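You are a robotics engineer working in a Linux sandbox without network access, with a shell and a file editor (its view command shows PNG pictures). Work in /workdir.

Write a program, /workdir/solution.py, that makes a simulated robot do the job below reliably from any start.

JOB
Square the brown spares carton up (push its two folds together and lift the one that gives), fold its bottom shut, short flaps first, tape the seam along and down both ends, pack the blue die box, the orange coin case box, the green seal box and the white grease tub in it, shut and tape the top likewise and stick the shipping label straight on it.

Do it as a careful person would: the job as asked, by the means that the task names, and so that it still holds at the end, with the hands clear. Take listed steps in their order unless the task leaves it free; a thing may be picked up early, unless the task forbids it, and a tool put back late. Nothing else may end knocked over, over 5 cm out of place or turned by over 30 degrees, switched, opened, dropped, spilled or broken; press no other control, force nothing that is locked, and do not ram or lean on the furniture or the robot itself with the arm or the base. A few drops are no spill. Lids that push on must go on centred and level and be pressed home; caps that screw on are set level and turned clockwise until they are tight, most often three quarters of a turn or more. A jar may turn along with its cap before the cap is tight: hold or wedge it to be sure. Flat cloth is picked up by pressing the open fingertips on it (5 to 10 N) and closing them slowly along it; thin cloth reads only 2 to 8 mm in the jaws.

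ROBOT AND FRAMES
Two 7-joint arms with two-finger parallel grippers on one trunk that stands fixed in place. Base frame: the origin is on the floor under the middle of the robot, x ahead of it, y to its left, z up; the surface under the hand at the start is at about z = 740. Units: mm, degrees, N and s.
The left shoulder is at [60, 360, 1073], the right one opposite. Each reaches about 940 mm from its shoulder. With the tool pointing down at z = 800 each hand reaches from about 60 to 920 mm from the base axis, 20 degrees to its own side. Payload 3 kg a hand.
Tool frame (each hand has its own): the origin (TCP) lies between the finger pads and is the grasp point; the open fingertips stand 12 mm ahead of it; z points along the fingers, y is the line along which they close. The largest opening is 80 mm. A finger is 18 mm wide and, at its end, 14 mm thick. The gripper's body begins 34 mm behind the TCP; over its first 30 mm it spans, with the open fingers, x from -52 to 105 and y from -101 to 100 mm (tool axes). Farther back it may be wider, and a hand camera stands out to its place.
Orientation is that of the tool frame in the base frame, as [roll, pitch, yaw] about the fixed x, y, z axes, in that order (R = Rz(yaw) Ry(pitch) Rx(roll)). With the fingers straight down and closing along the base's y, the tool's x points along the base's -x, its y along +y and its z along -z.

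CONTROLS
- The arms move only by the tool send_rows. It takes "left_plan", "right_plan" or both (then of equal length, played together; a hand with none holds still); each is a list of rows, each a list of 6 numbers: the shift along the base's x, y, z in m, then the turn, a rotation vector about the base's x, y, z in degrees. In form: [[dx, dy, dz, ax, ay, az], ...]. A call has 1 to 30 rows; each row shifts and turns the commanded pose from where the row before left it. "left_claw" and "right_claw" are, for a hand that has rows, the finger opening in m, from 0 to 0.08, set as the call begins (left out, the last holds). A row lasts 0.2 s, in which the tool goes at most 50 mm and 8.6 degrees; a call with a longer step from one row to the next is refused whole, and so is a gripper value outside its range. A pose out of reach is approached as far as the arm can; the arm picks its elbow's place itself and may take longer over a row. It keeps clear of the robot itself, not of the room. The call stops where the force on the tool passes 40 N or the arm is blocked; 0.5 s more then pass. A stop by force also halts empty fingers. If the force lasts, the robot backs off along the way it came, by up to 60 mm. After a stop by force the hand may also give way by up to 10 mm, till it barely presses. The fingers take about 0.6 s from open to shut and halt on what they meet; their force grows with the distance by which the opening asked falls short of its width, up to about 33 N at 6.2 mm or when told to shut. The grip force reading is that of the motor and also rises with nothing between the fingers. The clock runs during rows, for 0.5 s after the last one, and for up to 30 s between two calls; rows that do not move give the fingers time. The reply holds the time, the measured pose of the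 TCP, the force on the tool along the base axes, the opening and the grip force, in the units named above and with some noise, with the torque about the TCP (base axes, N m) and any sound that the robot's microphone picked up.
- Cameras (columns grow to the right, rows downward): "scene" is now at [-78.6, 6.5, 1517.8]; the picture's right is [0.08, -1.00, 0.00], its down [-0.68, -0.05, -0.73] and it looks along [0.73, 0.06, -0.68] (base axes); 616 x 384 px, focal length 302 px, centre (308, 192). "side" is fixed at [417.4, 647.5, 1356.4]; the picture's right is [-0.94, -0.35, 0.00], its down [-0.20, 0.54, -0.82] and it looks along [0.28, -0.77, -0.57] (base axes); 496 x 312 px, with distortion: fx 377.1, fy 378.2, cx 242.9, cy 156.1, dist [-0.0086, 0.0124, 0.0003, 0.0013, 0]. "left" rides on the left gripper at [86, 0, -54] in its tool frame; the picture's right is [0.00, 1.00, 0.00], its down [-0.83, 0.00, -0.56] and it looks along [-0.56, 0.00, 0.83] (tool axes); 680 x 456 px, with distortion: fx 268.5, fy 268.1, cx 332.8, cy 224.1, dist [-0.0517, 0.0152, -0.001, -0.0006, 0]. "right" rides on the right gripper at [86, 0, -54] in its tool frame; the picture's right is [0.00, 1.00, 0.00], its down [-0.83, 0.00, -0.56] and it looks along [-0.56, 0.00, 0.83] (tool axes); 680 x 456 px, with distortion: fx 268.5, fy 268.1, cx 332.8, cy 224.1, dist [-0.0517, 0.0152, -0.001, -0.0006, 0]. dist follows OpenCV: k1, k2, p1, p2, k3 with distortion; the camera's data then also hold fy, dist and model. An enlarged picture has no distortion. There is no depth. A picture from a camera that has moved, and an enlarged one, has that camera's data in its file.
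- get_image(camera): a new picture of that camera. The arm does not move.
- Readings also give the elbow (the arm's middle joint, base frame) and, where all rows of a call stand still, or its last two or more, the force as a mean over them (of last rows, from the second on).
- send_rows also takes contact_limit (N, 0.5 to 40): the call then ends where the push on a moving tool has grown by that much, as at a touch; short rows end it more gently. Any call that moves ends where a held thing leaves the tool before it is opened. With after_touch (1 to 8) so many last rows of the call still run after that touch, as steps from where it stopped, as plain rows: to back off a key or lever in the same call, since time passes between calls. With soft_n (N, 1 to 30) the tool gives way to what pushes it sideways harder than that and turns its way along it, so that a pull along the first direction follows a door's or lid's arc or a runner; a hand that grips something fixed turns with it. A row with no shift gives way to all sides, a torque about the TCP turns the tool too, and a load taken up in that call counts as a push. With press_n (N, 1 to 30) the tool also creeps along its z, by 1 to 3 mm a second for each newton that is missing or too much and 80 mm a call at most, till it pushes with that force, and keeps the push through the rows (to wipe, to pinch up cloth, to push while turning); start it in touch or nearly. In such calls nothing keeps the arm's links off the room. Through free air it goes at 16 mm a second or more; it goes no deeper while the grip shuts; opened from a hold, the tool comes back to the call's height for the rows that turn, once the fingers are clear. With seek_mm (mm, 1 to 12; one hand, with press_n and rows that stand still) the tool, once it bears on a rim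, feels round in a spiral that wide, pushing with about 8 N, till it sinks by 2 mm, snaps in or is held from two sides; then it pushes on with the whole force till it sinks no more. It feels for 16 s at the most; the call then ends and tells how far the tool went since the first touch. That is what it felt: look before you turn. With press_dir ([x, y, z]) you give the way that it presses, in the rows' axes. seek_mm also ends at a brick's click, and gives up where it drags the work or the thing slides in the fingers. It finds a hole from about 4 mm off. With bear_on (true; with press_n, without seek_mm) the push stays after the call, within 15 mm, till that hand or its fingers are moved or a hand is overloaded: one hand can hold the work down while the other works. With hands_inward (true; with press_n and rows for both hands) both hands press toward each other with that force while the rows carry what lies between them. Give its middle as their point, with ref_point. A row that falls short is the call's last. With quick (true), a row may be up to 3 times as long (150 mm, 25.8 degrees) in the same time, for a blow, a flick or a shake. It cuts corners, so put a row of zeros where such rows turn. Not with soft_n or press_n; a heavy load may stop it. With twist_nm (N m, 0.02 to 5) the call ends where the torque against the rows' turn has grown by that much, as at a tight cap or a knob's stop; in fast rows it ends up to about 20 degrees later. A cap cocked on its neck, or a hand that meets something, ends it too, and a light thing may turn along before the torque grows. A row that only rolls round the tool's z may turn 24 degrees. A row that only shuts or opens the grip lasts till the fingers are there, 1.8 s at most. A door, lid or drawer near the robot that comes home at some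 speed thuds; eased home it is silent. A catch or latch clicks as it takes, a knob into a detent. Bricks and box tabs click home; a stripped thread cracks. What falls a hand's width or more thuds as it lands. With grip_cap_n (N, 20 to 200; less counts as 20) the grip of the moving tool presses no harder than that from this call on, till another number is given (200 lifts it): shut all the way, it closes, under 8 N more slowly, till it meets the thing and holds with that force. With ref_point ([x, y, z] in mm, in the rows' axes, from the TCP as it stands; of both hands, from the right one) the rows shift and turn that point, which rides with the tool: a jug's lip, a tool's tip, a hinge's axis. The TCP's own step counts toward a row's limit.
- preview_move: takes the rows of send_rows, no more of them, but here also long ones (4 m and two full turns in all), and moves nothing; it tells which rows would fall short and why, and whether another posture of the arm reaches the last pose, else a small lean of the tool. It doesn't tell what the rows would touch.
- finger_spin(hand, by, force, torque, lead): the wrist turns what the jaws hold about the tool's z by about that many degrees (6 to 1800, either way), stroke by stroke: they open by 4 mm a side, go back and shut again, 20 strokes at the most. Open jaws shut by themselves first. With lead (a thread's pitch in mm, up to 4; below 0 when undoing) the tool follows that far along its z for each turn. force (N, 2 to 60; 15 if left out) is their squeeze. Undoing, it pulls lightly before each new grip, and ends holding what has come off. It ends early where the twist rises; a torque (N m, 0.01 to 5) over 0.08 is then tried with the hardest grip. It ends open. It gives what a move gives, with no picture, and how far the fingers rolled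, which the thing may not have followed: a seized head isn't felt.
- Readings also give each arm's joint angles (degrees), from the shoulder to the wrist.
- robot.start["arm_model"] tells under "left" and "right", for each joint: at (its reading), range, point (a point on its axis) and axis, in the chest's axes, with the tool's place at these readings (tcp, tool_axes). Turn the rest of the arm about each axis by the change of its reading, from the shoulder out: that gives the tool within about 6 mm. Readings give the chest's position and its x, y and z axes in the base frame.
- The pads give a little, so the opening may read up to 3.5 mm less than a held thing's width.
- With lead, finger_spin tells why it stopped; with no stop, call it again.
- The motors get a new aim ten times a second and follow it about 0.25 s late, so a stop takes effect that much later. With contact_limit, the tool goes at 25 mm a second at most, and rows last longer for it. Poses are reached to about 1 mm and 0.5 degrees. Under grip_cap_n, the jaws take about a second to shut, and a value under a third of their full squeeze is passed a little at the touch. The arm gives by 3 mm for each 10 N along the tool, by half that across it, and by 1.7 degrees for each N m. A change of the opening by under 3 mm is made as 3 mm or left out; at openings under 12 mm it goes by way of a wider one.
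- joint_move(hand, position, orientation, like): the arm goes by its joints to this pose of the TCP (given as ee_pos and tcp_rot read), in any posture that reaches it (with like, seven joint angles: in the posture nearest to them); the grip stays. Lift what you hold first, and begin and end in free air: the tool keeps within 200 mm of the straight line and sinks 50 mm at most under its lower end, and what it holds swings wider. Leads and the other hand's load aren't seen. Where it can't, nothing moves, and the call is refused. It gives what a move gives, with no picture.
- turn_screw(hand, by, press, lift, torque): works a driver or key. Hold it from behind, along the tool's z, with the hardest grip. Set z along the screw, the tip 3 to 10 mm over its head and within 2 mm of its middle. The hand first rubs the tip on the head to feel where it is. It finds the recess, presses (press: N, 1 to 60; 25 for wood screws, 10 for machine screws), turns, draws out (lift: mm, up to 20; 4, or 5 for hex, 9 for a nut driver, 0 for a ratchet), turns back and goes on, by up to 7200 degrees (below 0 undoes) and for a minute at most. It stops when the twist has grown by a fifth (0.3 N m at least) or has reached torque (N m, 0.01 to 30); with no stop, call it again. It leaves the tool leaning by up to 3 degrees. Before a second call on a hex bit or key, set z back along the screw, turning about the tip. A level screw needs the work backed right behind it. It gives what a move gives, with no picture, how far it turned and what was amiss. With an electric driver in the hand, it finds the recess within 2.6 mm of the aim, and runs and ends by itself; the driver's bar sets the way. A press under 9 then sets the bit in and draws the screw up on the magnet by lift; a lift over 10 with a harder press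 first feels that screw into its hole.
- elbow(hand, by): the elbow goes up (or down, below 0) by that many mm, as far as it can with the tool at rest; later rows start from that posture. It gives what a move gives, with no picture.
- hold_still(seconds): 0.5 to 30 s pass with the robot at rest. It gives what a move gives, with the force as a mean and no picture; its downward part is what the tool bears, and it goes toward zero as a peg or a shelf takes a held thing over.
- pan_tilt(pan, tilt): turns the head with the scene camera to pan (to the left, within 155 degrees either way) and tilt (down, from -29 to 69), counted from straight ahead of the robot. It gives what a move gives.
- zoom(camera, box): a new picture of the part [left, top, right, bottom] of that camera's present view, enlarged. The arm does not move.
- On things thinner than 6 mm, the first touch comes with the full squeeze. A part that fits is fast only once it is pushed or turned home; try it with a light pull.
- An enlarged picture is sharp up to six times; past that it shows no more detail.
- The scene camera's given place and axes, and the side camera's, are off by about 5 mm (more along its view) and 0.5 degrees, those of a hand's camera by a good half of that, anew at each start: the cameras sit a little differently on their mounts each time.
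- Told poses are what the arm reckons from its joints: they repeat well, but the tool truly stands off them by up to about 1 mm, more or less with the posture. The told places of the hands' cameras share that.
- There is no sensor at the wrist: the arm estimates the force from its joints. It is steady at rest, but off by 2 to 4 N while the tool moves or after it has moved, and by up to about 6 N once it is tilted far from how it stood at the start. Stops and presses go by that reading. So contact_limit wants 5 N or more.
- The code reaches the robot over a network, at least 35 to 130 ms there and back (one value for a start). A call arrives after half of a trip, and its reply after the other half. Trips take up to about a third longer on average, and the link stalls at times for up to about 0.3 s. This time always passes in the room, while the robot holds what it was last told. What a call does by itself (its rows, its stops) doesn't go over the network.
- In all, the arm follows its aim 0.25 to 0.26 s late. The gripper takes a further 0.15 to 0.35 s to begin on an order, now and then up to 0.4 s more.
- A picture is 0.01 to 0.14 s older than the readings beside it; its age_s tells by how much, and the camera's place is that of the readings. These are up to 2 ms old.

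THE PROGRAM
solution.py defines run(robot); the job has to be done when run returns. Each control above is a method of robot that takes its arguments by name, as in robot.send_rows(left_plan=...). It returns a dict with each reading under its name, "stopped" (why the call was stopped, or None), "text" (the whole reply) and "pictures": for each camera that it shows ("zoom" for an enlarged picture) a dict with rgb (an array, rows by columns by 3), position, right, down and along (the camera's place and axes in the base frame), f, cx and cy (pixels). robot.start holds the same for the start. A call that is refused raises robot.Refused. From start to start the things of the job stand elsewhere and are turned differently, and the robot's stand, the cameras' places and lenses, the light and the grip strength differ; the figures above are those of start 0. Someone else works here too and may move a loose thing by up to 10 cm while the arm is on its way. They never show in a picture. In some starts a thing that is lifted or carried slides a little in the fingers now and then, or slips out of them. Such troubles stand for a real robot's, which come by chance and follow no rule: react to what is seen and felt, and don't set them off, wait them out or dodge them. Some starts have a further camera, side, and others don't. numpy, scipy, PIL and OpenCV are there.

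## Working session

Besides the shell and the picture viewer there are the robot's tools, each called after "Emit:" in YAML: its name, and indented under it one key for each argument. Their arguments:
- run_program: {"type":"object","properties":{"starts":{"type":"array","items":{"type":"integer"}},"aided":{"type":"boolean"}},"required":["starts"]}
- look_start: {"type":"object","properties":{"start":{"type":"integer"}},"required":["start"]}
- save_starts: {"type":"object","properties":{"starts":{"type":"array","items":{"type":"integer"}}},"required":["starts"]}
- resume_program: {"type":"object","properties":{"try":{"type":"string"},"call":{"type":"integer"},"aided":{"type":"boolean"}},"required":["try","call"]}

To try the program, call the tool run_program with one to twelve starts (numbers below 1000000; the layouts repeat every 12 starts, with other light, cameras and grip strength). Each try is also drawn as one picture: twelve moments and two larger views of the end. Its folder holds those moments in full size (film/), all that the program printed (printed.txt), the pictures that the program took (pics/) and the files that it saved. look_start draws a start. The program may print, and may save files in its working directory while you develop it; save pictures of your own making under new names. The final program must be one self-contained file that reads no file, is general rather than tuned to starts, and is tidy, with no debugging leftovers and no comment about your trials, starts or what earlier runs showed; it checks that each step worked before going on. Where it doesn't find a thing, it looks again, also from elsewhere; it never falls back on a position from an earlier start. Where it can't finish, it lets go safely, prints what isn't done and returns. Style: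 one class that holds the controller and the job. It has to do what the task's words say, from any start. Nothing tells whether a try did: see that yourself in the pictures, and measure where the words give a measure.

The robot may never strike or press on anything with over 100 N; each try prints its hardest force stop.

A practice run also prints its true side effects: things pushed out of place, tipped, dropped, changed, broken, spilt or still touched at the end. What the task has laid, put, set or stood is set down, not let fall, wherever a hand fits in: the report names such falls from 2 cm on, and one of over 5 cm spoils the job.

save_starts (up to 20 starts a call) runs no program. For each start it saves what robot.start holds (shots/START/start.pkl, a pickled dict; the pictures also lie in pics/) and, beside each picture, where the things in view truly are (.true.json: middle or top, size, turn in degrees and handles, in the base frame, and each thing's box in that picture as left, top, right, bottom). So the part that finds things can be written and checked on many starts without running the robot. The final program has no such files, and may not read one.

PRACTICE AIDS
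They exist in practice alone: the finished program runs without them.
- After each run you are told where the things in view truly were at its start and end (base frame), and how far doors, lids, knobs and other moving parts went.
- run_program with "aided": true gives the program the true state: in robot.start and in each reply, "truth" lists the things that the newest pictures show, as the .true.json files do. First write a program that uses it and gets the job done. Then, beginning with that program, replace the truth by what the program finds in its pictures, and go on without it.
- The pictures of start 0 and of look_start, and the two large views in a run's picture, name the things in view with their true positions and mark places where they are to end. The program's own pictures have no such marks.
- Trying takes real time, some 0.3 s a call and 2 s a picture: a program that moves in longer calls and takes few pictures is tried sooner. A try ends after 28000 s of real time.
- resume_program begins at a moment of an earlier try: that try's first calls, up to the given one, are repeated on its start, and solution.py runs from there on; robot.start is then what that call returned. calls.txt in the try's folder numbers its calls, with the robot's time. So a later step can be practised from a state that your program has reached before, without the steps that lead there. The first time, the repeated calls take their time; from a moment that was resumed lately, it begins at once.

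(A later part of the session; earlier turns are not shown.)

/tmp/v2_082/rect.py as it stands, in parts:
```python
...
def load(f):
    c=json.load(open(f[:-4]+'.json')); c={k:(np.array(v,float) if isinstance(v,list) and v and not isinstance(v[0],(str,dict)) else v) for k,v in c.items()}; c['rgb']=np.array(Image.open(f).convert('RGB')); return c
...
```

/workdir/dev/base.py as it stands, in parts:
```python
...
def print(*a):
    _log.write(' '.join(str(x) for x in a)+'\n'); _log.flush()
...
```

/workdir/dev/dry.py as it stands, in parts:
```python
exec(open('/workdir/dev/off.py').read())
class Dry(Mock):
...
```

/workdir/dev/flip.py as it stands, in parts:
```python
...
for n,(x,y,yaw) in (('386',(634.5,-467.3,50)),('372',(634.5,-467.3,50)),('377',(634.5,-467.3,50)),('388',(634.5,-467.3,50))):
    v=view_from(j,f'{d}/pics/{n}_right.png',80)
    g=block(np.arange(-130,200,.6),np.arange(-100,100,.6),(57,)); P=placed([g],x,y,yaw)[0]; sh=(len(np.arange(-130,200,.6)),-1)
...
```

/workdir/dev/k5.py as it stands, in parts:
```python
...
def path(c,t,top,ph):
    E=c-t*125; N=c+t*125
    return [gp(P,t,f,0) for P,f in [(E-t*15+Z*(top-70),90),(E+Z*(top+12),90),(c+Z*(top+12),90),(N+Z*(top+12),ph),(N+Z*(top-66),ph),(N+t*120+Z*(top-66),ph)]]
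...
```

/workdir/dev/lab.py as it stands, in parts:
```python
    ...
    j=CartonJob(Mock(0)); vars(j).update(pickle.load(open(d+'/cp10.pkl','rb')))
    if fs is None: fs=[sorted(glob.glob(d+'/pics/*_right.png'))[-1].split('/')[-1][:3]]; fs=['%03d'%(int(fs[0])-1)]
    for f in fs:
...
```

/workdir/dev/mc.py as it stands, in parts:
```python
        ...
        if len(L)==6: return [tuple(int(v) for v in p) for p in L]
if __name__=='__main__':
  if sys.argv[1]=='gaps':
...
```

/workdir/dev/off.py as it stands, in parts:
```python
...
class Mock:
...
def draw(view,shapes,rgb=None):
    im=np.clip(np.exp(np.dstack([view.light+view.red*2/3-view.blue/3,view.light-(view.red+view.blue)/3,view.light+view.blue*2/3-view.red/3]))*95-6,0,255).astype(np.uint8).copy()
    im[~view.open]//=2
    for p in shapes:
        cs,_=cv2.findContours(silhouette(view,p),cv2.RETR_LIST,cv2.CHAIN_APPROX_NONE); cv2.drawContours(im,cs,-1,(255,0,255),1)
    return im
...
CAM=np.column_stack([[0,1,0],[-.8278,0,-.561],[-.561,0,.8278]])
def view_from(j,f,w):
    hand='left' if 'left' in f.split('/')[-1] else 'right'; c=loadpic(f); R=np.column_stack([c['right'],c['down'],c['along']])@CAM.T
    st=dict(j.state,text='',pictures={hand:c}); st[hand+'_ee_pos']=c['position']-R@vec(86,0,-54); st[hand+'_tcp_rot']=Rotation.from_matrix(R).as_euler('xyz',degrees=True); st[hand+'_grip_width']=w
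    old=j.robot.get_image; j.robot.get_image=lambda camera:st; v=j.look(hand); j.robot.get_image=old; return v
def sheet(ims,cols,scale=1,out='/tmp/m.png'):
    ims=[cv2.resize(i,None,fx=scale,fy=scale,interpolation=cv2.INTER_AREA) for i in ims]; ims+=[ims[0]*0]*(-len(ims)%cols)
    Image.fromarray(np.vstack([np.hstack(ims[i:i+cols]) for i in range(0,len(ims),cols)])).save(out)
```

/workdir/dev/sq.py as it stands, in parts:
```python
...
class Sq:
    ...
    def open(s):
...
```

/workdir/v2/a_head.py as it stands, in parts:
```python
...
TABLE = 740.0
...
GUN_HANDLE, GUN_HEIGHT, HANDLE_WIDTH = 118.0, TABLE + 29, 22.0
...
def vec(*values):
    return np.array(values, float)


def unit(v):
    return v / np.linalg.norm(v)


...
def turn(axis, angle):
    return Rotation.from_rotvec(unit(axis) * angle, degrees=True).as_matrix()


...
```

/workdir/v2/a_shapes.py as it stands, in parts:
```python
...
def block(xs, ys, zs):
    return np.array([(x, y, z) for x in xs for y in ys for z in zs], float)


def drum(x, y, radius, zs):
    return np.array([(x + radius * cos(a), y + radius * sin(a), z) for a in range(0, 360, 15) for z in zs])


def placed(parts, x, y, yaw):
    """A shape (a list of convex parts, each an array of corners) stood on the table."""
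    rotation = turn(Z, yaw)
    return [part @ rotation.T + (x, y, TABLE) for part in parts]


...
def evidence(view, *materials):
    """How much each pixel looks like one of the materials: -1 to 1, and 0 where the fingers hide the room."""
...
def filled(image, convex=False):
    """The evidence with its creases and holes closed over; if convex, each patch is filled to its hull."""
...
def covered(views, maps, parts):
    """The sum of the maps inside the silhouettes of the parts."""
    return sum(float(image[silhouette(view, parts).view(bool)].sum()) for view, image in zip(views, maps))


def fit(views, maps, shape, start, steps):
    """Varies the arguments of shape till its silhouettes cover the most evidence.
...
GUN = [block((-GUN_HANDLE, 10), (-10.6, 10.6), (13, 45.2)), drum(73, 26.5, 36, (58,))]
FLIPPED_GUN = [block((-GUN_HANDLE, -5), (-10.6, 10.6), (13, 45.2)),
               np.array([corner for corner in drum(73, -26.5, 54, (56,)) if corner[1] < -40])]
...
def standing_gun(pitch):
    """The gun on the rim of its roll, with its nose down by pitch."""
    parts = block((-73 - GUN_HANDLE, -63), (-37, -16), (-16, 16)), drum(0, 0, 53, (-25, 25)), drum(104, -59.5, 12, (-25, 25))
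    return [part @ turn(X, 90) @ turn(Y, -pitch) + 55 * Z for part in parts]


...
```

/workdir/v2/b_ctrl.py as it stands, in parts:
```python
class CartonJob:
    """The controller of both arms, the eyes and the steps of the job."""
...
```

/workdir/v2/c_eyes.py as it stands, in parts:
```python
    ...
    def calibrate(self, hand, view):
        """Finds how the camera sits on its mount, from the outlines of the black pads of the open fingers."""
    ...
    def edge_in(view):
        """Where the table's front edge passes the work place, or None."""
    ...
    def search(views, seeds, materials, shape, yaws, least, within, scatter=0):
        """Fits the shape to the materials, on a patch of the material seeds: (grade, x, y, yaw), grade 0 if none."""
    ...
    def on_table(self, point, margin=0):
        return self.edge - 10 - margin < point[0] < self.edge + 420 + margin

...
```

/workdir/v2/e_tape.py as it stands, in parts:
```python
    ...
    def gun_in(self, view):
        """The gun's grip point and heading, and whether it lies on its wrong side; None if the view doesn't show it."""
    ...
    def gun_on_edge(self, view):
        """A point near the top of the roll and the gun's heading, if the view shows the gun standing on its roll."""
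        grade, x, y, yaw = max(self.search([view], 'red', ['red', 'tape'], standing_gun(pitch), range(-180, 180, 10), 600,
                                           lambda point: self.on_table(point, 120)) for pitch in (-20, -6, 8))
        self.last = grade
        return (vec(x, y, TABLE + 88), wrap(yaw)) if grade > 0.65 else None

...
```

View /workdir/runs/095_start114/film.png

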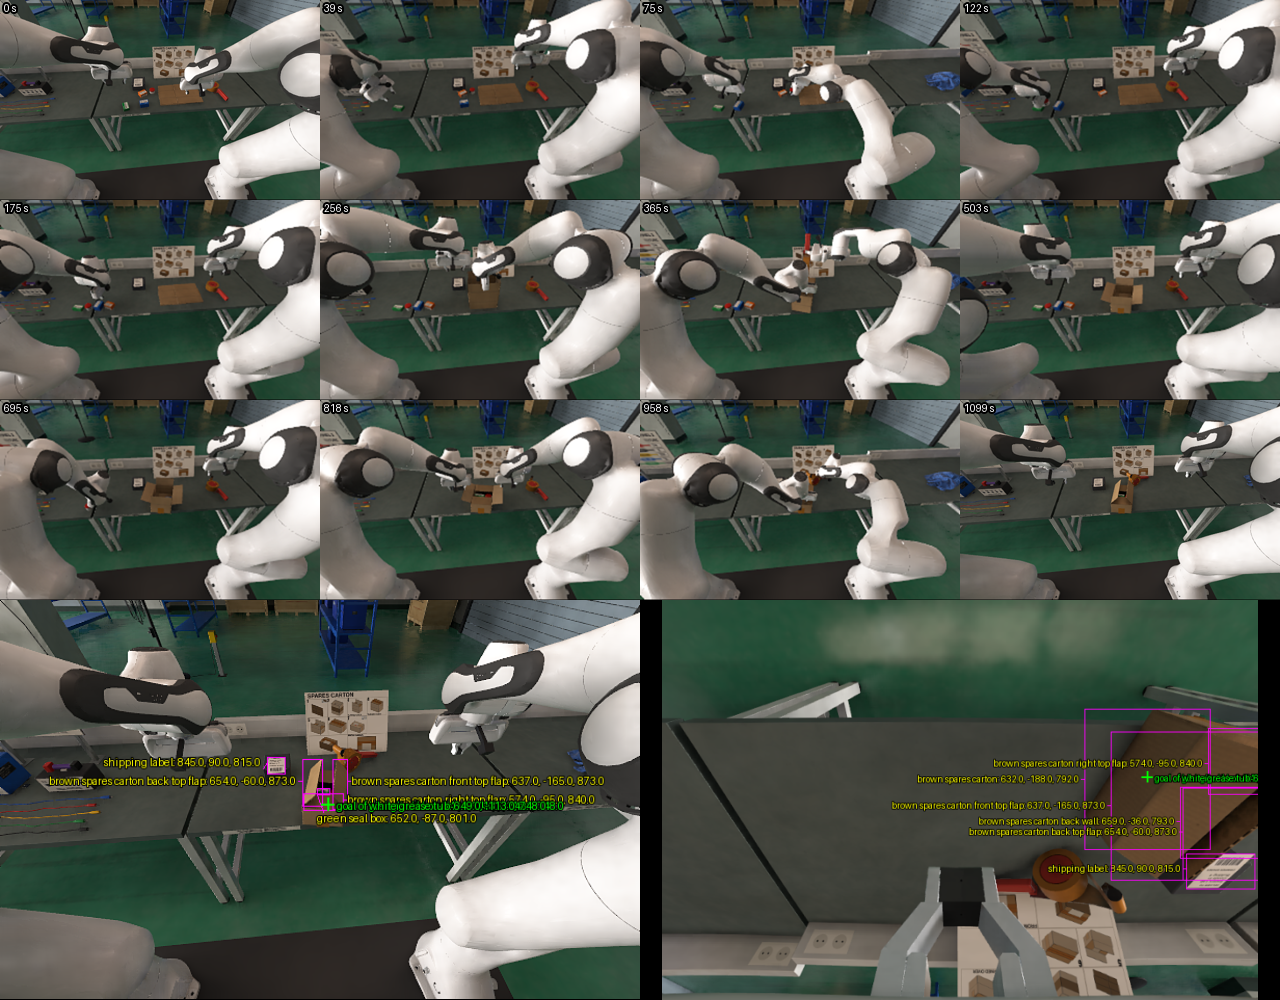

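```bash
cd /workdir; cat > /tmp/g114.py <<'E'
exec(open('/workdir/dev/off.py').read())
j=CartonJob(Mock(0))
R='/workdir/runs/095_start114/pics/'
import os
fs=sorted(os.listdir(R)); print([f for f in fs if f.endswith('right.png')][:8])
v=view_from(j,R+[f for f in fs if f.endswith('right.png')][1],80); print(j.calibrate('right',v))
v=view_from(j,R+[f for f in fs if f.endswith('right.png')][1],80); j.edge=j.edge_in(v); print(j.edge)
ims=[]
for n in (485,487,492,494,502,504,506,515,517,519,569):
    v=view_from(j,R+f'{n}_right.png',80)
    a=j.gun_in(v); la=j.last; b=j.gun_on_edge(v); lb=j.last
    print(n,v.hand[0],a,round(la,2),b,round(lb,2))
    im=draw(v,[placed(GUN if not a[2] else FLIPPED_GUN,*a[0][:2],a[1])] if a else [])
    ims.append(cv2.resize(im[200:456,240:680],None,fx=1.4,fy=1.4))
rm=os.path.exists('/tmp/m.png') and os.remove('/tmp/m.png')
sheet(ims[:9],3)
E
python3 /tmp/g114.py; ls runs/095_start114/film
```

```text
['000_right.png', '003_right.png', '004_right.png', '005_right.png', '060_right.png', '075_right.png', '076_right.png', '126_right.png']
[-3.1 -1.1 -1.4]
550.0
485 [ 720.5 -341.   923.9] None 0 None 0
487 [ 660.3 -450.2 1024.2] (array([ 928.6, -306.8,  769. ]), np.float64(129.03549109529956), False) 0.62 None 0
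492 [ 719.8 -340.2  924.1] None 0.33 None 0
494 [ 660.  -450.5 1024.4] (array([ 928.8, -307.7,  769. ]), np.float64(126.85440603344057), False) 0.63 None 0
502 [ 669.2 -508.9  923.9] None 0.55 (array([ 853.8, -261.6,  828. ]), np.float64(-141.98038148997531)) 0.67
504 [ 609.5 -619.  1023.6] None 0 None 0
506 [ 609.3 -399.  1023. ] (array([ 898.4, -268.2,  769. ]), np.float64(-95.11170994813594), False) 0.63 None 0
515 [ 668.4 -510.7  924.3] None 0.51 (array([ 849.4, -265.9,  828. ]), np.float64(-141.23122882436158)) 0.68
517 [ 608.2 -620.2 1024.7] None 0 None 0
519 [ 608.3 -400.9 1025. ] (array([ 899.7, -267.7,  769. ]), np.float64(-95.99560955129562), False) 0.64 None 0
569 [ 609.4 -402.  1024.1] (array([ 898.6, -268.6,  769. ]), np.float64(-97.37551449768573), False) 0.64 None 0
00_0s.png
01_39s.png
02_75s.png
03_122s.png
04_175s.png
05_256s.png
06_365s.png
07_503s.png
08_695s.png
09_818s.png
10_958s.png
11_1099s.png
```

View /tmp/m.png

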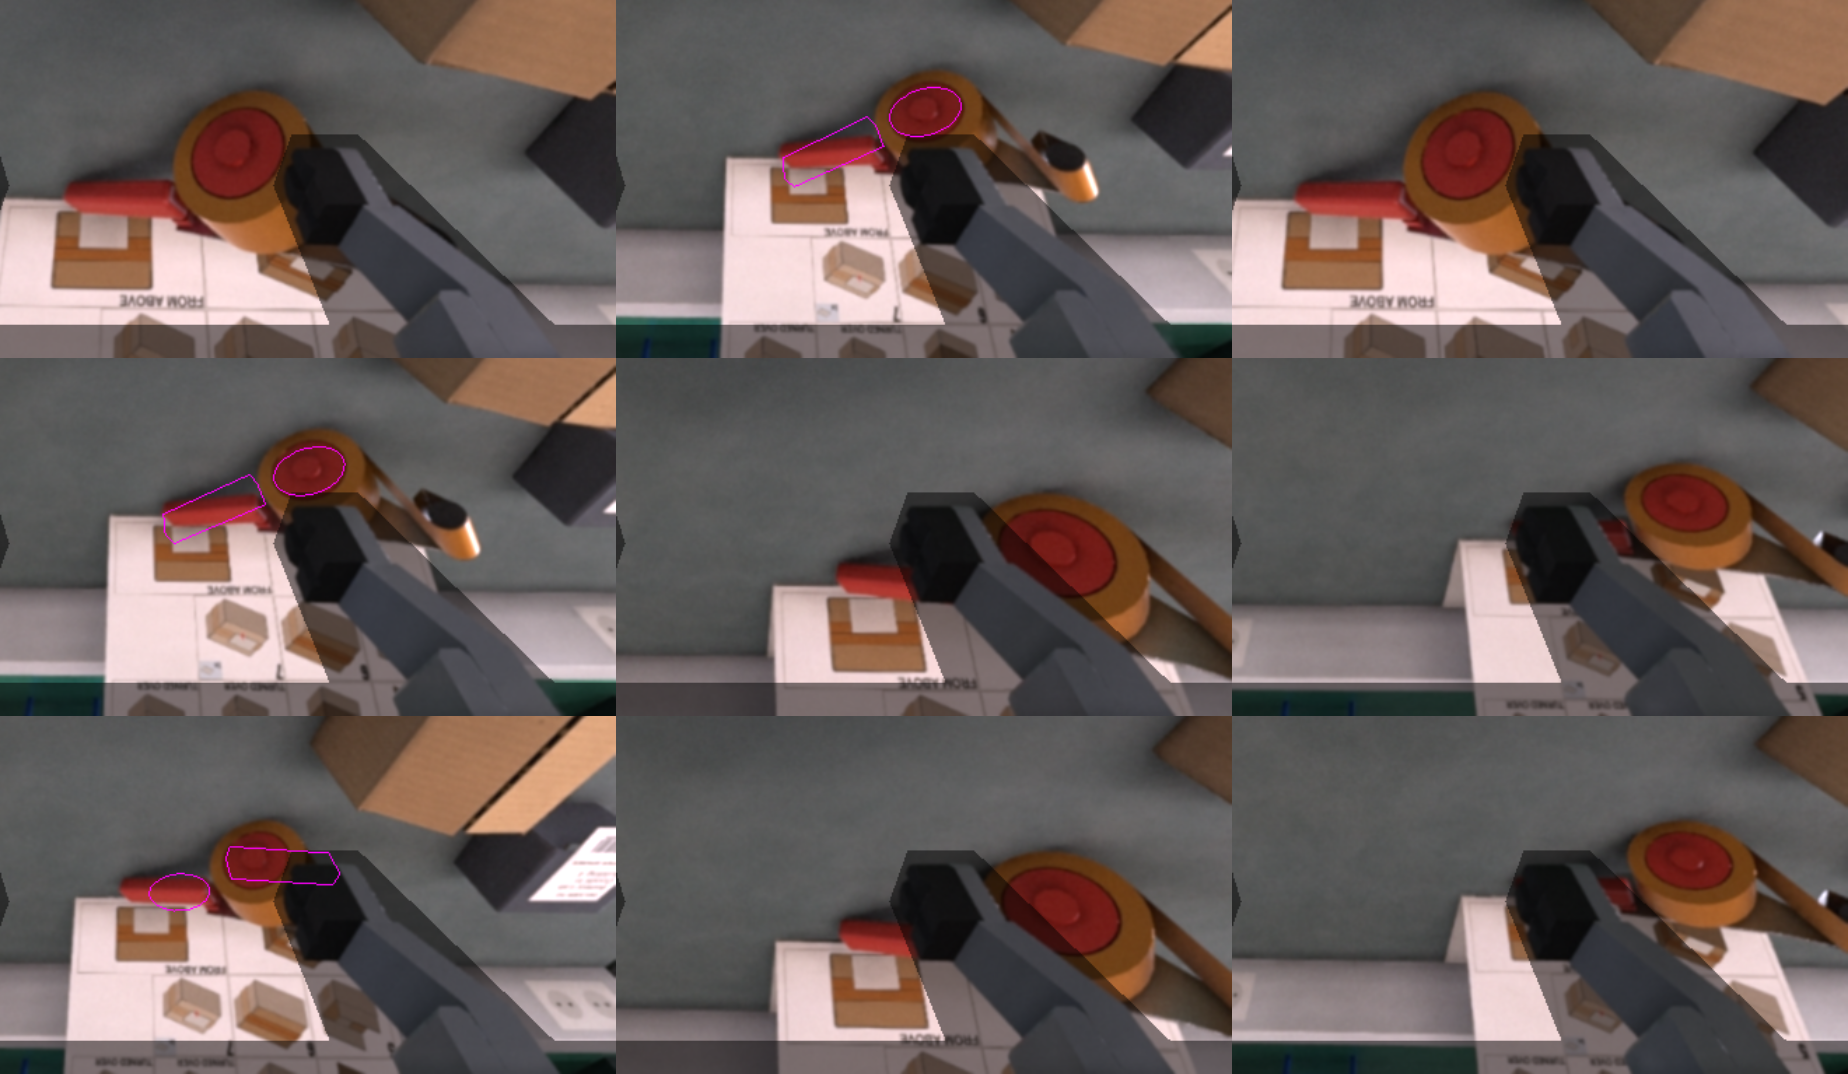

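```bash
cd /workdir; cat > /tmp/g114b.py <<'E'
exec(open('/workdir/dev/off.py').read())
j=CartonJob(Mock(0)); j.mount['right']=vec(-3.1,-1.1,-1.4); j.edge=550
R='/workdir/runs/095_start114/pics/'
views=[view_from(j,R+f'{n}_right.png',80) for n in (485,487,502,504,506)]
def px(k,x,y): return vec(240+(x-616*(k%3))/1.4,200+(y-358*(k//3))/1.4)
def tri(obs):
    A=np.zeros((3,3));b=np.zeros(3)
    for v,p in obs:
        d=unit(v.axes@np.append((p-v.centre)/v.focal,1)); M=np.eye(3)-np.outer(d,d); A+=M;b+=M@v.origin
    return np.linalg.solve(A,b)
print('hub',tri([(views[0],px(0,234,146)),(views[1],px(1,922,108)),(views[2],px(4,1052,548)),(views[3],px(5,1682,500)),(views[4],px(6,258,858))]))
print('handle end',tri([(views[0],px(0,68,194)),(views[1],px(1,782,157)),(views[2],px(4,838,577)),(views[4],px(6,122,887))]))
print('handle head',tri([(views[0],px(0,175,202)),(views[1],px(1,880,152)),(views[3],px(5,1600,537))]))
def shape(x,y,yaw,pitch,roll,z):
    return [ (p-55*Z)@turn(X,roll).T@turn(Z,yaw).T+(x,y,TABLE+z) for p in standing_gun(pitch)]
maps=[filled(evidence(v,'red','tape'))*v.open for v in views]
best=max(((lambda r:(covered(views,maps,shape(*r[0])),r))(fit(views,maps,shape,(x,-210,90,p,0,55),(10,10,8,8,8,5))) for x in (880,910) for p in (-30,0,30)),key=lambda t:t[0])
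print(best)
import os
os.path.exists('/tmp/m.png') and os.remove('/tmp/m.png')
sheet([cv2.resize(draw(v,[[p] for p in shape(*best[1][0])])[200:456,240:680],None,fx=1.4,fy=1.4) for v in views]+[cv2.resize(np.dstack([(maps[1]*127+127).astype(np.uint8)]*3)[200:456,240:680],None,fx=1.4,fy=1.4)],3)
E
python3 /tmp/g114b.py; sed -n 1,80p v2/a_head.py
```

```text
hub [ 855.9 -265.6  797.4]
handle end [ 988.7 -409.   748.3]
handle head [ 963.6 -296.4  771.1]
(26063.523681640625, (array([ 883.2, -247. ,  129.3,  -22.7,   14.8,   55. ]), np.float32(0.82468736)))
"""Squares a flat carton, shuts and tapes its bottom, packs it, shuts and tapes its top and labels it.

Lengths are in mm and angles in degrees, in the robot's base frame. A pose is (point, rotation matrix).
"""
import itertools
from types import SimpleNamespace

import cv2
import numpy as np
from scipy.ndimage import map_coordinates
from scipy.optimize import minimize
from scipy.spatial.transform import Rotation

X, Y, Z = np.eye(3)
HANDS = {'left': 1, 'right': -1}
SHOULDERS = {hand: np.array([60.0, 360.0 * side, 1073.0]) for hand, side in HANDS.items()}
POSTURE = [5, -12, -3, 132, 0, 61, 0]
DOWN = np.diag([-1.0, 1.0, -1.0])
TABLE = 740.0

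LENGTH, WIDTH, HEIGHT, FLAP, BOARD = 220.0, 150.0, 101.0, 75.0, 3.4
RIM_INVERTED, RIM_UPRIGHT, FLOOR = TABLE + 177.0, TABLE + 103.0, TABLE + 3.4
WORK_INSET, WORK_Y, WORK_YAW = 98.0, -110.0, -14.0

GUN_HANDLE, GUN_HEIGHT, HANDLE_WIDTH = 118.0, TABLE + 29, 22.0
GUN_HUB, GUN_ROOM = np.array([73.0, 26.5, 58.0]), np.array([710.0, -510.0, TABLE])
ROLLER, ROLLER_RADIUS = np.array([-177.0, -33.0, 0.0]), 12.0
TAB = 50.0
LABEL_LENGTH, LABEL_WIDTH, LABEL_HEIGHT, LABEL_FOLD = 114.0, 76.0, TABLE + 75, 19.0
LABEL_GRIP, LABEL_ASIDE = 29.0, 35.0

GOODS = {'blue': (70.0, 50.0, 40.0), 'orange': (65.0, 50.0, 35.0), 'green': (75.0, 45.0, 25.0), 'red': (48.0, 48.0, 38.0)}
NAMES = {'blue': 'die box', 'orange': 'coin case box', 'green': 'seal box', 'red': 'grease tub'}
LYING = 52.0
TOUCH_POSTURES = sorted(itertools.product(range(-45, 405, 15), (0, 15, -15, 30, -28, 45, 58), (0, -15, 15, -28, 28)),
                        key=lambda angles: 0.15 * abs(angles[0] - 190) + abs(angles[1]) + abs(angles[2]))
PARKING, PARKING_FROM = {'green': 560, 'red': 480, 'blue': 400, 'orange': 320}, 320
# In packing order: jaws on the long side, the hand's tilt, the place to the left of the seam, how far from the
# middle and how far below the top it is gripped, and what it lies on. All stay clear of the short flaps' sweep.
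PACKING = {'blue': (True, 25, -45, 0, 4, None), 'orange': (False, 18, 22, 20, 2, None),
           'green': (False, 15, 26, 24, 8, 'orange'), 'red': (False, 15, -44, 0, 20, 'blue')}


def vec(*values):
    return np.array(values, float)


def unit(v):
    return v / np.linalg.norm(v)


def sin(angle):
    return np.sin(np.radians(angle))


def cos(angle):
    return np.cos(np.radians(angle))


def heading(angle):
    return vec(cos(angle), sin(angle), 0)


def bearing(v):
    return np.degrees(np.arctan2(v[1], v[0]))


def wrap(angle, period=360):
    return (angle + period / 2) % period - period / 2


def at_height(point, z):
    return vec(point[0], point[1], z)


def turn(axis, angle):
    return Rotation.from_rotvec(unit(axis) * angle, degrees=True).as_matrix()


def turn_vector(matrix):
```

View /tmp/m.png

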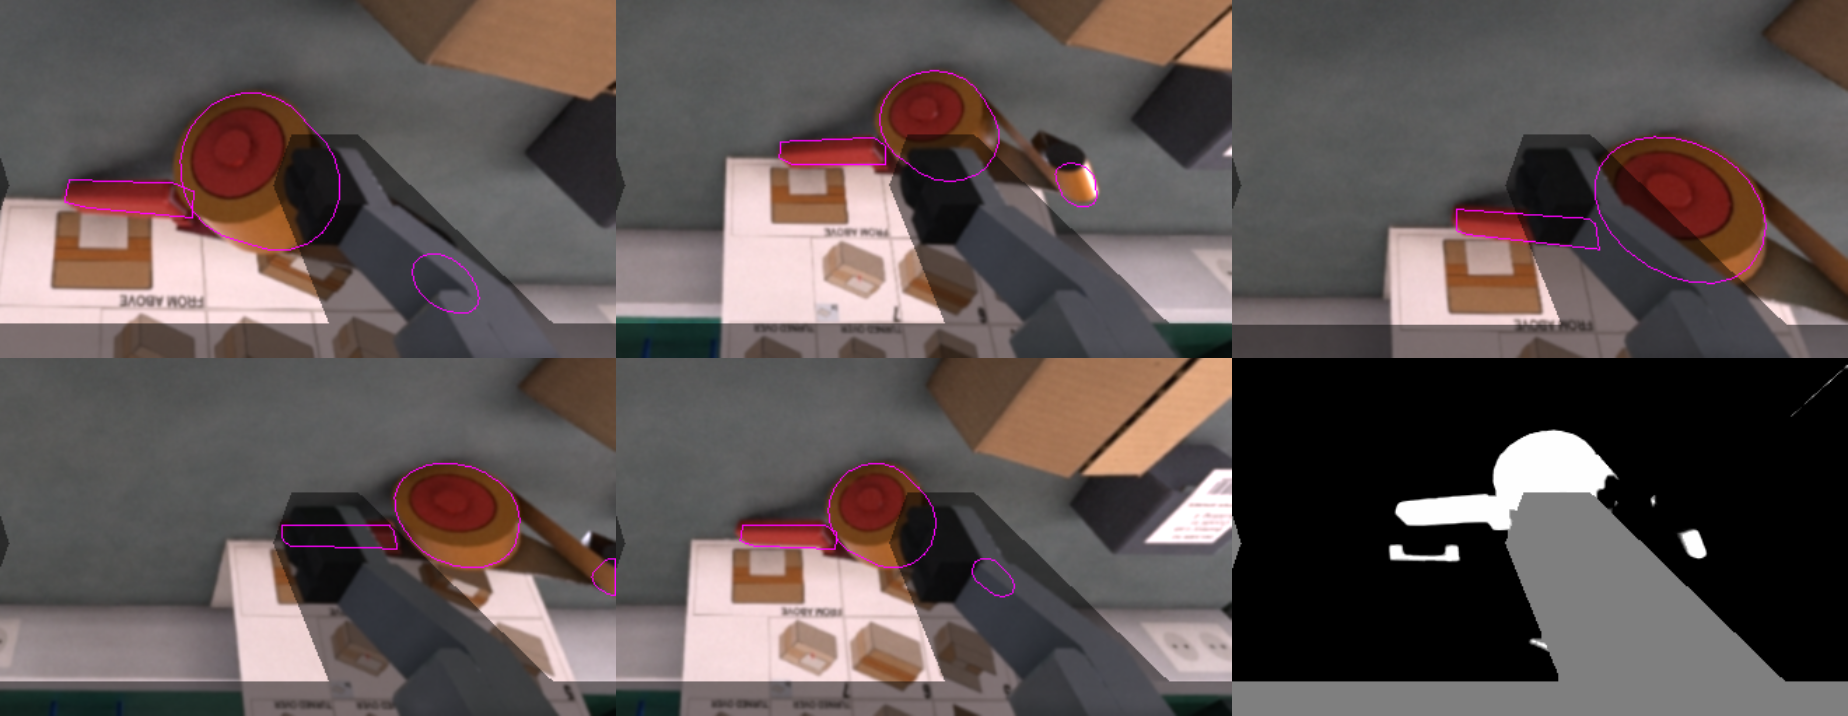

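```bash
cd /workdir; nproc; cat > /tmp/gg.py <<'E'
exec(open('/workdir/dev/off.py').read())
import os
from multiprocessing import Pool
cv2.setNumThreads(1)
def st(pitch):
    parts = block((-73 - GUN_HANDLE, -63), (-37, -16), (-16, 16)), drum(0, 0, 53, (-25, 25))
    return [part @ turn(X, 90) @ turn(Y, -pitch) + 55 * Z for part in parts]
def one(R):
    j=CartonJob(Mock(0)); fs=sorted(f for f in os.listdir(R+'/pics') if f.endswith('right.png'))
    if len(fs)<5: return []
    j.calibrate('right',view_from(j,R+'/pics/'+fs[1],80)); j.edge=j.edge_in(view_from(j,R+'/pics/'+fs[1],80)) or 560
    out=[]
    for f in fs[4:]:
        c=json.load(open(R+'/pics/'+f[:-4]+'.json')); Rm=np.column_stack([c['right'],c['down'],c['along']])@CAM.T; p=np.array(c['position'])-Rm@vec(86,0,-54)
        if not(Rm[2,2]<-0.98 and p[1]<-325 and (abs(p[2]-925)<4 or abs(p[2]-1025)<4 or abs(p[2]-830)<6)): continue
        v=view_from(j,R+'/pics/'+f,80); w=lambda q:j.on_table(q,120)
        a=j.search([v],'red',['red'],GUN,range(-180,180,6),600,w); b=j.search([v],'red',['red','tape'],FLIPPED_GUN,range(-180,180,6),600,w)
        s=max(j.search([v],'red',['red','tape'],st(q),range(-180,180,10),600,w) for q in (-21,8))
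        out.append((R.split('/')[-1],f,p,a,b,s))
    return out
if __name__=='__main__':
    Rs=sorted(glob.glob('/workdir/runs/088_*')+glob.glob('/workdir/runs/09[0-5]_*'))
    with Pool(os.cpu_count()) as P: res=sum(P.map(one,Rs,1),[])
    pickle.dump(res,open('/tmp/gg.pkl','wb'))
    A=np.array([(r[3][0],r[4][0],r[5][0]) for r in res]); print(len(A)); np.set_printoptions(precision=2)
    print(np.percentile(A[:,0],[1,5,10,25,50,90])); print(np.percentile(A[:,2],[10,50,75,90,99]))
    for r in res:
        if r[3][0]<0.8 or r[5][0]>r[3][0]-0.1: print(r[0],r[1],r[2].round(),np.array(r[3]),np.array(r[4]),np.array(r[5]))
E
time python3 /tmp/gg.py
```

```text
2
409
[0.   0.   0.39 0.88 0.9  0.93]
[0.45 0.5  0.59 0.71 0.86]
088_start70 682_right.png [ 754. -611.  829.] [   0.78  749.01 -612.19   10.7 ] [0 0 0 0] [   0.53  840.91 -586.28   12.59]
088_start74 374_right.png [ 817. -634.  830.] [   0.77  803.91 -633.73    7.76] [   0.23  900.7  -531.38   97.79] [   0.44  917.43 -614.59    7.83]
088_start74 434_right.png [ 629. -404.  927.] [0 0 0 0] [0 0 0 0] [   0.    829.72 -584.54  -12.66]
088_start79 387_right.png [ 632. -405.  927.] [0 0 0 0] [0 0 0 0] [   0.72  796.48 -553.57   38.57]
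091_start84 163_right.png [ 840. -536.  828.] [   0.77  835.42 -535.66    4.75] [0 0 0 0] [   0.47  905.73 -519.09    7.79]
091_start84 371_right.png [ 839. -535.  830.] [   0.77  834.17 -535.73    5.83] [0 0 0 0] [   0.55  939.74 -522.31    5.98]
091_start86 339_right.png [ 626. -341.  928.] [0 0 0 0] [0 0 0 0] [   0.    853.63 -551.7    39.3 ]
091_start86 426_right.png [ 630. -406.  928.] [0 0 0 0] [0 0 0 0] [   0.    834.82 -590.83  -12.5 ]
091_start87 424_right.png [ 630. -405.  928.] [0 0 0 0] [0 0 0 0] [   0.    835.77 -548.2    -6.52]
091_start88 272_right.png [ 720. -340.  924.] [0 0 0 0] [0 0 0 0] [   0.53  956.29 -339.47   -8.99]
091_start88 274_right.png [ 660. -450. 1024.] [   0.48  950.86 -348.37   -1.07] [   0.29  979.97 -308.94   19.9 ] [   0.8   879.3  -322.    165.18]
091_start88 278_right.png [ 720. -542. 1024.] [0 0 0 0] [0 0 0 0] [   0.49  936.48 -326.9    -2.72]
091_start91 495_right.png [ 634. -405.  927.] [0 0 0 0] [0 0 0 0] [   0.73  790.84 -554.25   38.87]
091_start92 212_right.png [ 714. -579.  829.] [   0.79  713.43 -578.91   -3.36] [0 0 0 0] [   0.52  790.31 -572.54   -0.47]
092_start88 282_right.png [ 719. -340.  924.] [0 0 0 0] [0 0 0 0] [   0.5   954.92 -339.16   -8.66]
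092_start88 284_right.png [ 659. -451. 1024.] [   0.51  943.09 -347.61   -0.49] [   0.28  995.48 -328.24 -135.27] [   0.8   877.42 -321.89  165.07]
092_start88 292_right.png [ 719. -377.  925.] [0 0 0 0] [   0.47 1020.04 -479.15 -171.25] [   0.45  934.07 -438.26  -10.52]
092_start88 294_right.png [ 659. -487. 1025.] [0 0 0 0] [   0.4   926.7  -379.78   -4.81] [   0.68  834.74 -408.53  161.2 ]
092_start88 298_right.png [ 719. -577. 1025.] [   0.39  944.4  -439.95   -5.75] [   0.38  943.2  -372.25   -9.26] [   0.75  842.14 -415.51  161.26]
092_start88 300_right.png [ 719. -377.  925.] [0 0 0 0] [   0.46 1017.89 -479.39 -171.55] [   0.46  933.83 -439.45  -10.76]
092_start88 302_right.png [ 659. -486. 1026.] [0 0 0 0] [   0.44  991.91 -442.72 -155.12] [   0.59  832.81 -409.18  161.42]
092_start88 306_right.png [ 719. -577. 1025.] [   0.42  944.21 -441.86   -6.75] [   0.37  944.98 -373.24   -8.78] [   0.75  842.29 -414.63  161.07]
092_start88 314_right.png [ 719. -481.  926.] [0 0 0 0] [   0.62 1032.07 -523.79 -138.61] [   0.   1196.53 -432.49   25.25]
092_start88 316_right.png [ 659. -591. 1026.] [0 0 0 0] [   0.65 1023.33 -493.83 -138.43] [   0.58  936.05 -499.57   18.89]
092_start88 318_right.png [ 660. -371. 1026.] [0 0 0 0] [   0.65  993.2  -547.76 -140.36] [   0.    955.14 -583.4  -140.74]
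092_start88 320_right.png [ 719. -682. 1026.] [0 0 0 0] [   0.4   926.65 -502.78 -132.16] [   0.57  843.05 -524.5  -159.41]
092_start88 322_right.png [ 719. -481.  926.] [0 0 0 0] [   0.63 1032.2  -524.52 -138.55] [   0.   1084.55 -471.8     3.46]
092_start88 324_right.png [ 660. -591. 1027.] [0 0 0 0] [   0.66 1024.08 -493.78 -138.63] [   0.58  936.51 -499.39   18.93]
092_start88 326_right.png [ 659. -371. 1026.] [0 0 0 0] [   0.66  996.33 -547.45 -141.19] [   0.    952.95 -581.86 -142.43]
092_start88 328_right.png [ 719. -682. 1025.] [0 0 0 0] [   0.44  909.52 -510.82 -135.76] [   0.48  842.52 -522.09 -156.09]
093_start88 282_right.png [ 720. -340.  925.] [0 0 0 0] [0 0 0 0] [   0.52  956.42 -339.85   -8.88]
093_start88 284_right.png [ 660. -451. 1025.] [   0.54  939.49 -347.65   -0.8 ] [   0.28  995.31 -330.54 -137.68] [   0.81  877.18 -322.29  165.36]
094_start101 155_right.png [ 699. -632.  831.] [   0.77  695.88 -632.05   11.18] [0 0 0 0] [   0.53  766.02 -608.16   13.6 ]
094_start101 330_right.png [ 702. -633.  829.] [   0.77  696.96 -633.53   11.6 ] [0 0 0 0] [   0.53  761.24 -607.71   15.62]
094_start103 391_right.png [ 630. -405.  928.] [0 0 0 0] [0 0 0 0] [   0.74  787.66 -554.66   38.84]
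094_start96 330_right.png [ 838. -532.  829.] [   0.79  834.56 -533.85    4.77] [0 0 0 0] [   0.51  906.19 -517.95    7.14]
094_start98 472_right.png [ 629. -406.  927.] [0 0 0 0] [0 0 0 0] [0 0 0 0]
094_start99 406_right.png [ 631. -405.  927.] [0 0 0 0] [0 0 0 0] [0 0 0 0]
095_start108 330_right.png [ 843. -538.  828.] [   0.78  837.7  -536.02    5.32] [   0.28  928.58 -548.73 -159.77] [   0.49  911.19 -516.44    9.07]
095_start109 132_right.png [ 700. -350. 1029.] [   0.91  806.98 -652.17    8.77] [   0.54  801.24 -625.61   29.03] [   0.82  857.49 -590.08   31.56]
095_start110 391_right.png [ 630. -405.  927.] [0 0 0 0] [0 0 0 0] [0 0 0 0]
095_start111 168_right.png [ 819. -609.  828.] [   0.77  813.41 -608.33   -0.62] [   0.26  910.95 -613.59 -157.47] [   0.46  918.56 -603.58    0.33]
095_start111 342_right.png [ 817. -608.  827.] [   0.78  811.67 -608.3     0.14] [0 0 0 0] [   0.54  906.76 -601.78    1.25]
095_start111 404_right.png [ 631. -404.  928.] [0 0 0 0] [0 0 0 0] [0 0 0 0]
095_start114 485_right.png [ 720. -341.  924.] [   0.39  932.31 -305.88  126.08] [0 0 0 0] [   0.85  881.35 -251.    128.13]
095_start114 487_right.png [ 660. -450. 1024.] [   0.62  928.65 -306.84  129.04] [   0.44  935.92 -288.75  -52.63] [   0.87  883.5  -249.51  127.16]
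095_start114 492_right.png [ 720. -340.  924.] [   0.5   901.46 -274.03  -92.07] [   0.33  933.3  -299.01  -51.86] [   0.85  881.99 -251.03  127.93]
095_start114 494_right.png [ 660. -451. 1024.] [   0.63  928.81 -307.74  126.85] [   0.44  935.45 -291.1   -52.8 ] [   0.86  884.79 -248.91  126.52]
095_start114 502_right.png [ 669. -509.  924.] [   0.    881.05 -306.63  -96.3 ] [   0.55  895.25 -232.53 -106.69] [   0.    883.6  -246.82  120.65]
095_start114 504_right.png [ 610. -619. 1024.] [0 0 0 0] [0 0 0 0] [   0.49  905.63 -232.67   37.5 ]
095_start114 506_right.png [ 609. -399. 1023.] [   0.63  898.42 -268.18  -95.11] [   0.42  930.3  -295.55  -59.33] [   0.86  882.46 -245.68  122.62]
095_start114 515_right.png [ 668. -511.  924.] [   0.    880.26 -307.44  -96.51] [   0.51  894.87 -232.56 -107.39] [   0.    883.07 -247.34  120.  ]
095_start114 517_right.png [ 608. -620. 1025.] [0 0 0 0] [0 0 0 0] [   0.5   906.22 -233.37   36.9 ]
095_start114 519_right.png [ 608. -401. 1025.] [   0.64  899.71 -267.74  -96.  ] [   0.43  929.68 -296.09  -57.05] [   0.86  882.25 -246.14  122.87]
095_start114 527_right.png [ 669. -510.  924.] [   0.    879.4  -308.67  -95.89] [   0.    919.71 -282.53  -68.39] [   0.    882.28 -247.4   120.34]
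095_start114 529_right.png [ 609. -620. 1024.] [0 0 0 0] [0 0 0 0] [   0.5   904.53 -233.89   36.92]
095_start114 531_right.png [ 609. -400. 1024.] [   0.65  898.71 -268.1   -96.25] [   0.42  930.34 -296.39  -57.36] [   0.86  881.57 -246.11  122.43]
095_start114 540_right.png [ 671. -510.  925.] [   0.    880.48 -306.51  -96.11] [   0.35  917.1  -289.1   -65.24] [   0.    881.69 -247.72  120.99]
095_start114 542_right.png [ 611. -620. 1024.] [0 0 0 0] [0 0 0 0] [   0.49  904.78 -232.65   36.68]
095_start114 544_right.png [ 611. -400. 1024.] [   0.65  899.87 -266.96  -97.17] [   0.43  929.34 -296.37  -58.02] [   0.86  880.87 -245.96  122.74]
095_start114 552_right.png [ 668. -509.  924.] [   0.    877.63 -305.92  -96.87] [   0.37  916.32 -288.73  -65.14] [   0.    879.51 -247.56  121.1 ]
095_start114 554_right.png [ 608. -620. 1024.] [0 0 0 0] [0 0 0 0] [   0.5   900.16 -235.46   36.92]
095_start114 556_right.png [ 608. -399. 1024.] [   0.64  897.74 -267.97  -96.83] [   0.43  927.77 -294.62  -58.9 ] [   0.87  879.46 -246.62  122.56]
095_start114 565_right.png [ 670. -512.  924.] [   0.    878.24 -305.99  -96.15] [   0.35  913.72 -289.86  -65.82] [   0.    879.23 -247.69  120.35]
095_start114 567_right.png [ 609. -622. 1024.] [0 0 0 0] [0 0 0 0] [   0.5   899.63 -236.2    37.1 ]
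095_start114 569_right.png [ 609. -402. 1024.] [   0.64  898.62 -268.6   -97.38] [   0.44  926.85 -296.38  -58.  ] [   0.86  878.69 -246.88  122.77]
095_start115 506_right.png [ 631. -406.  928.] [0 0 0 0] [0 0 0 0] [   0.72  791.8  -551.64   39.14]
real	2m5.009s
user	4m4.522s
sys	0m1.374s
```

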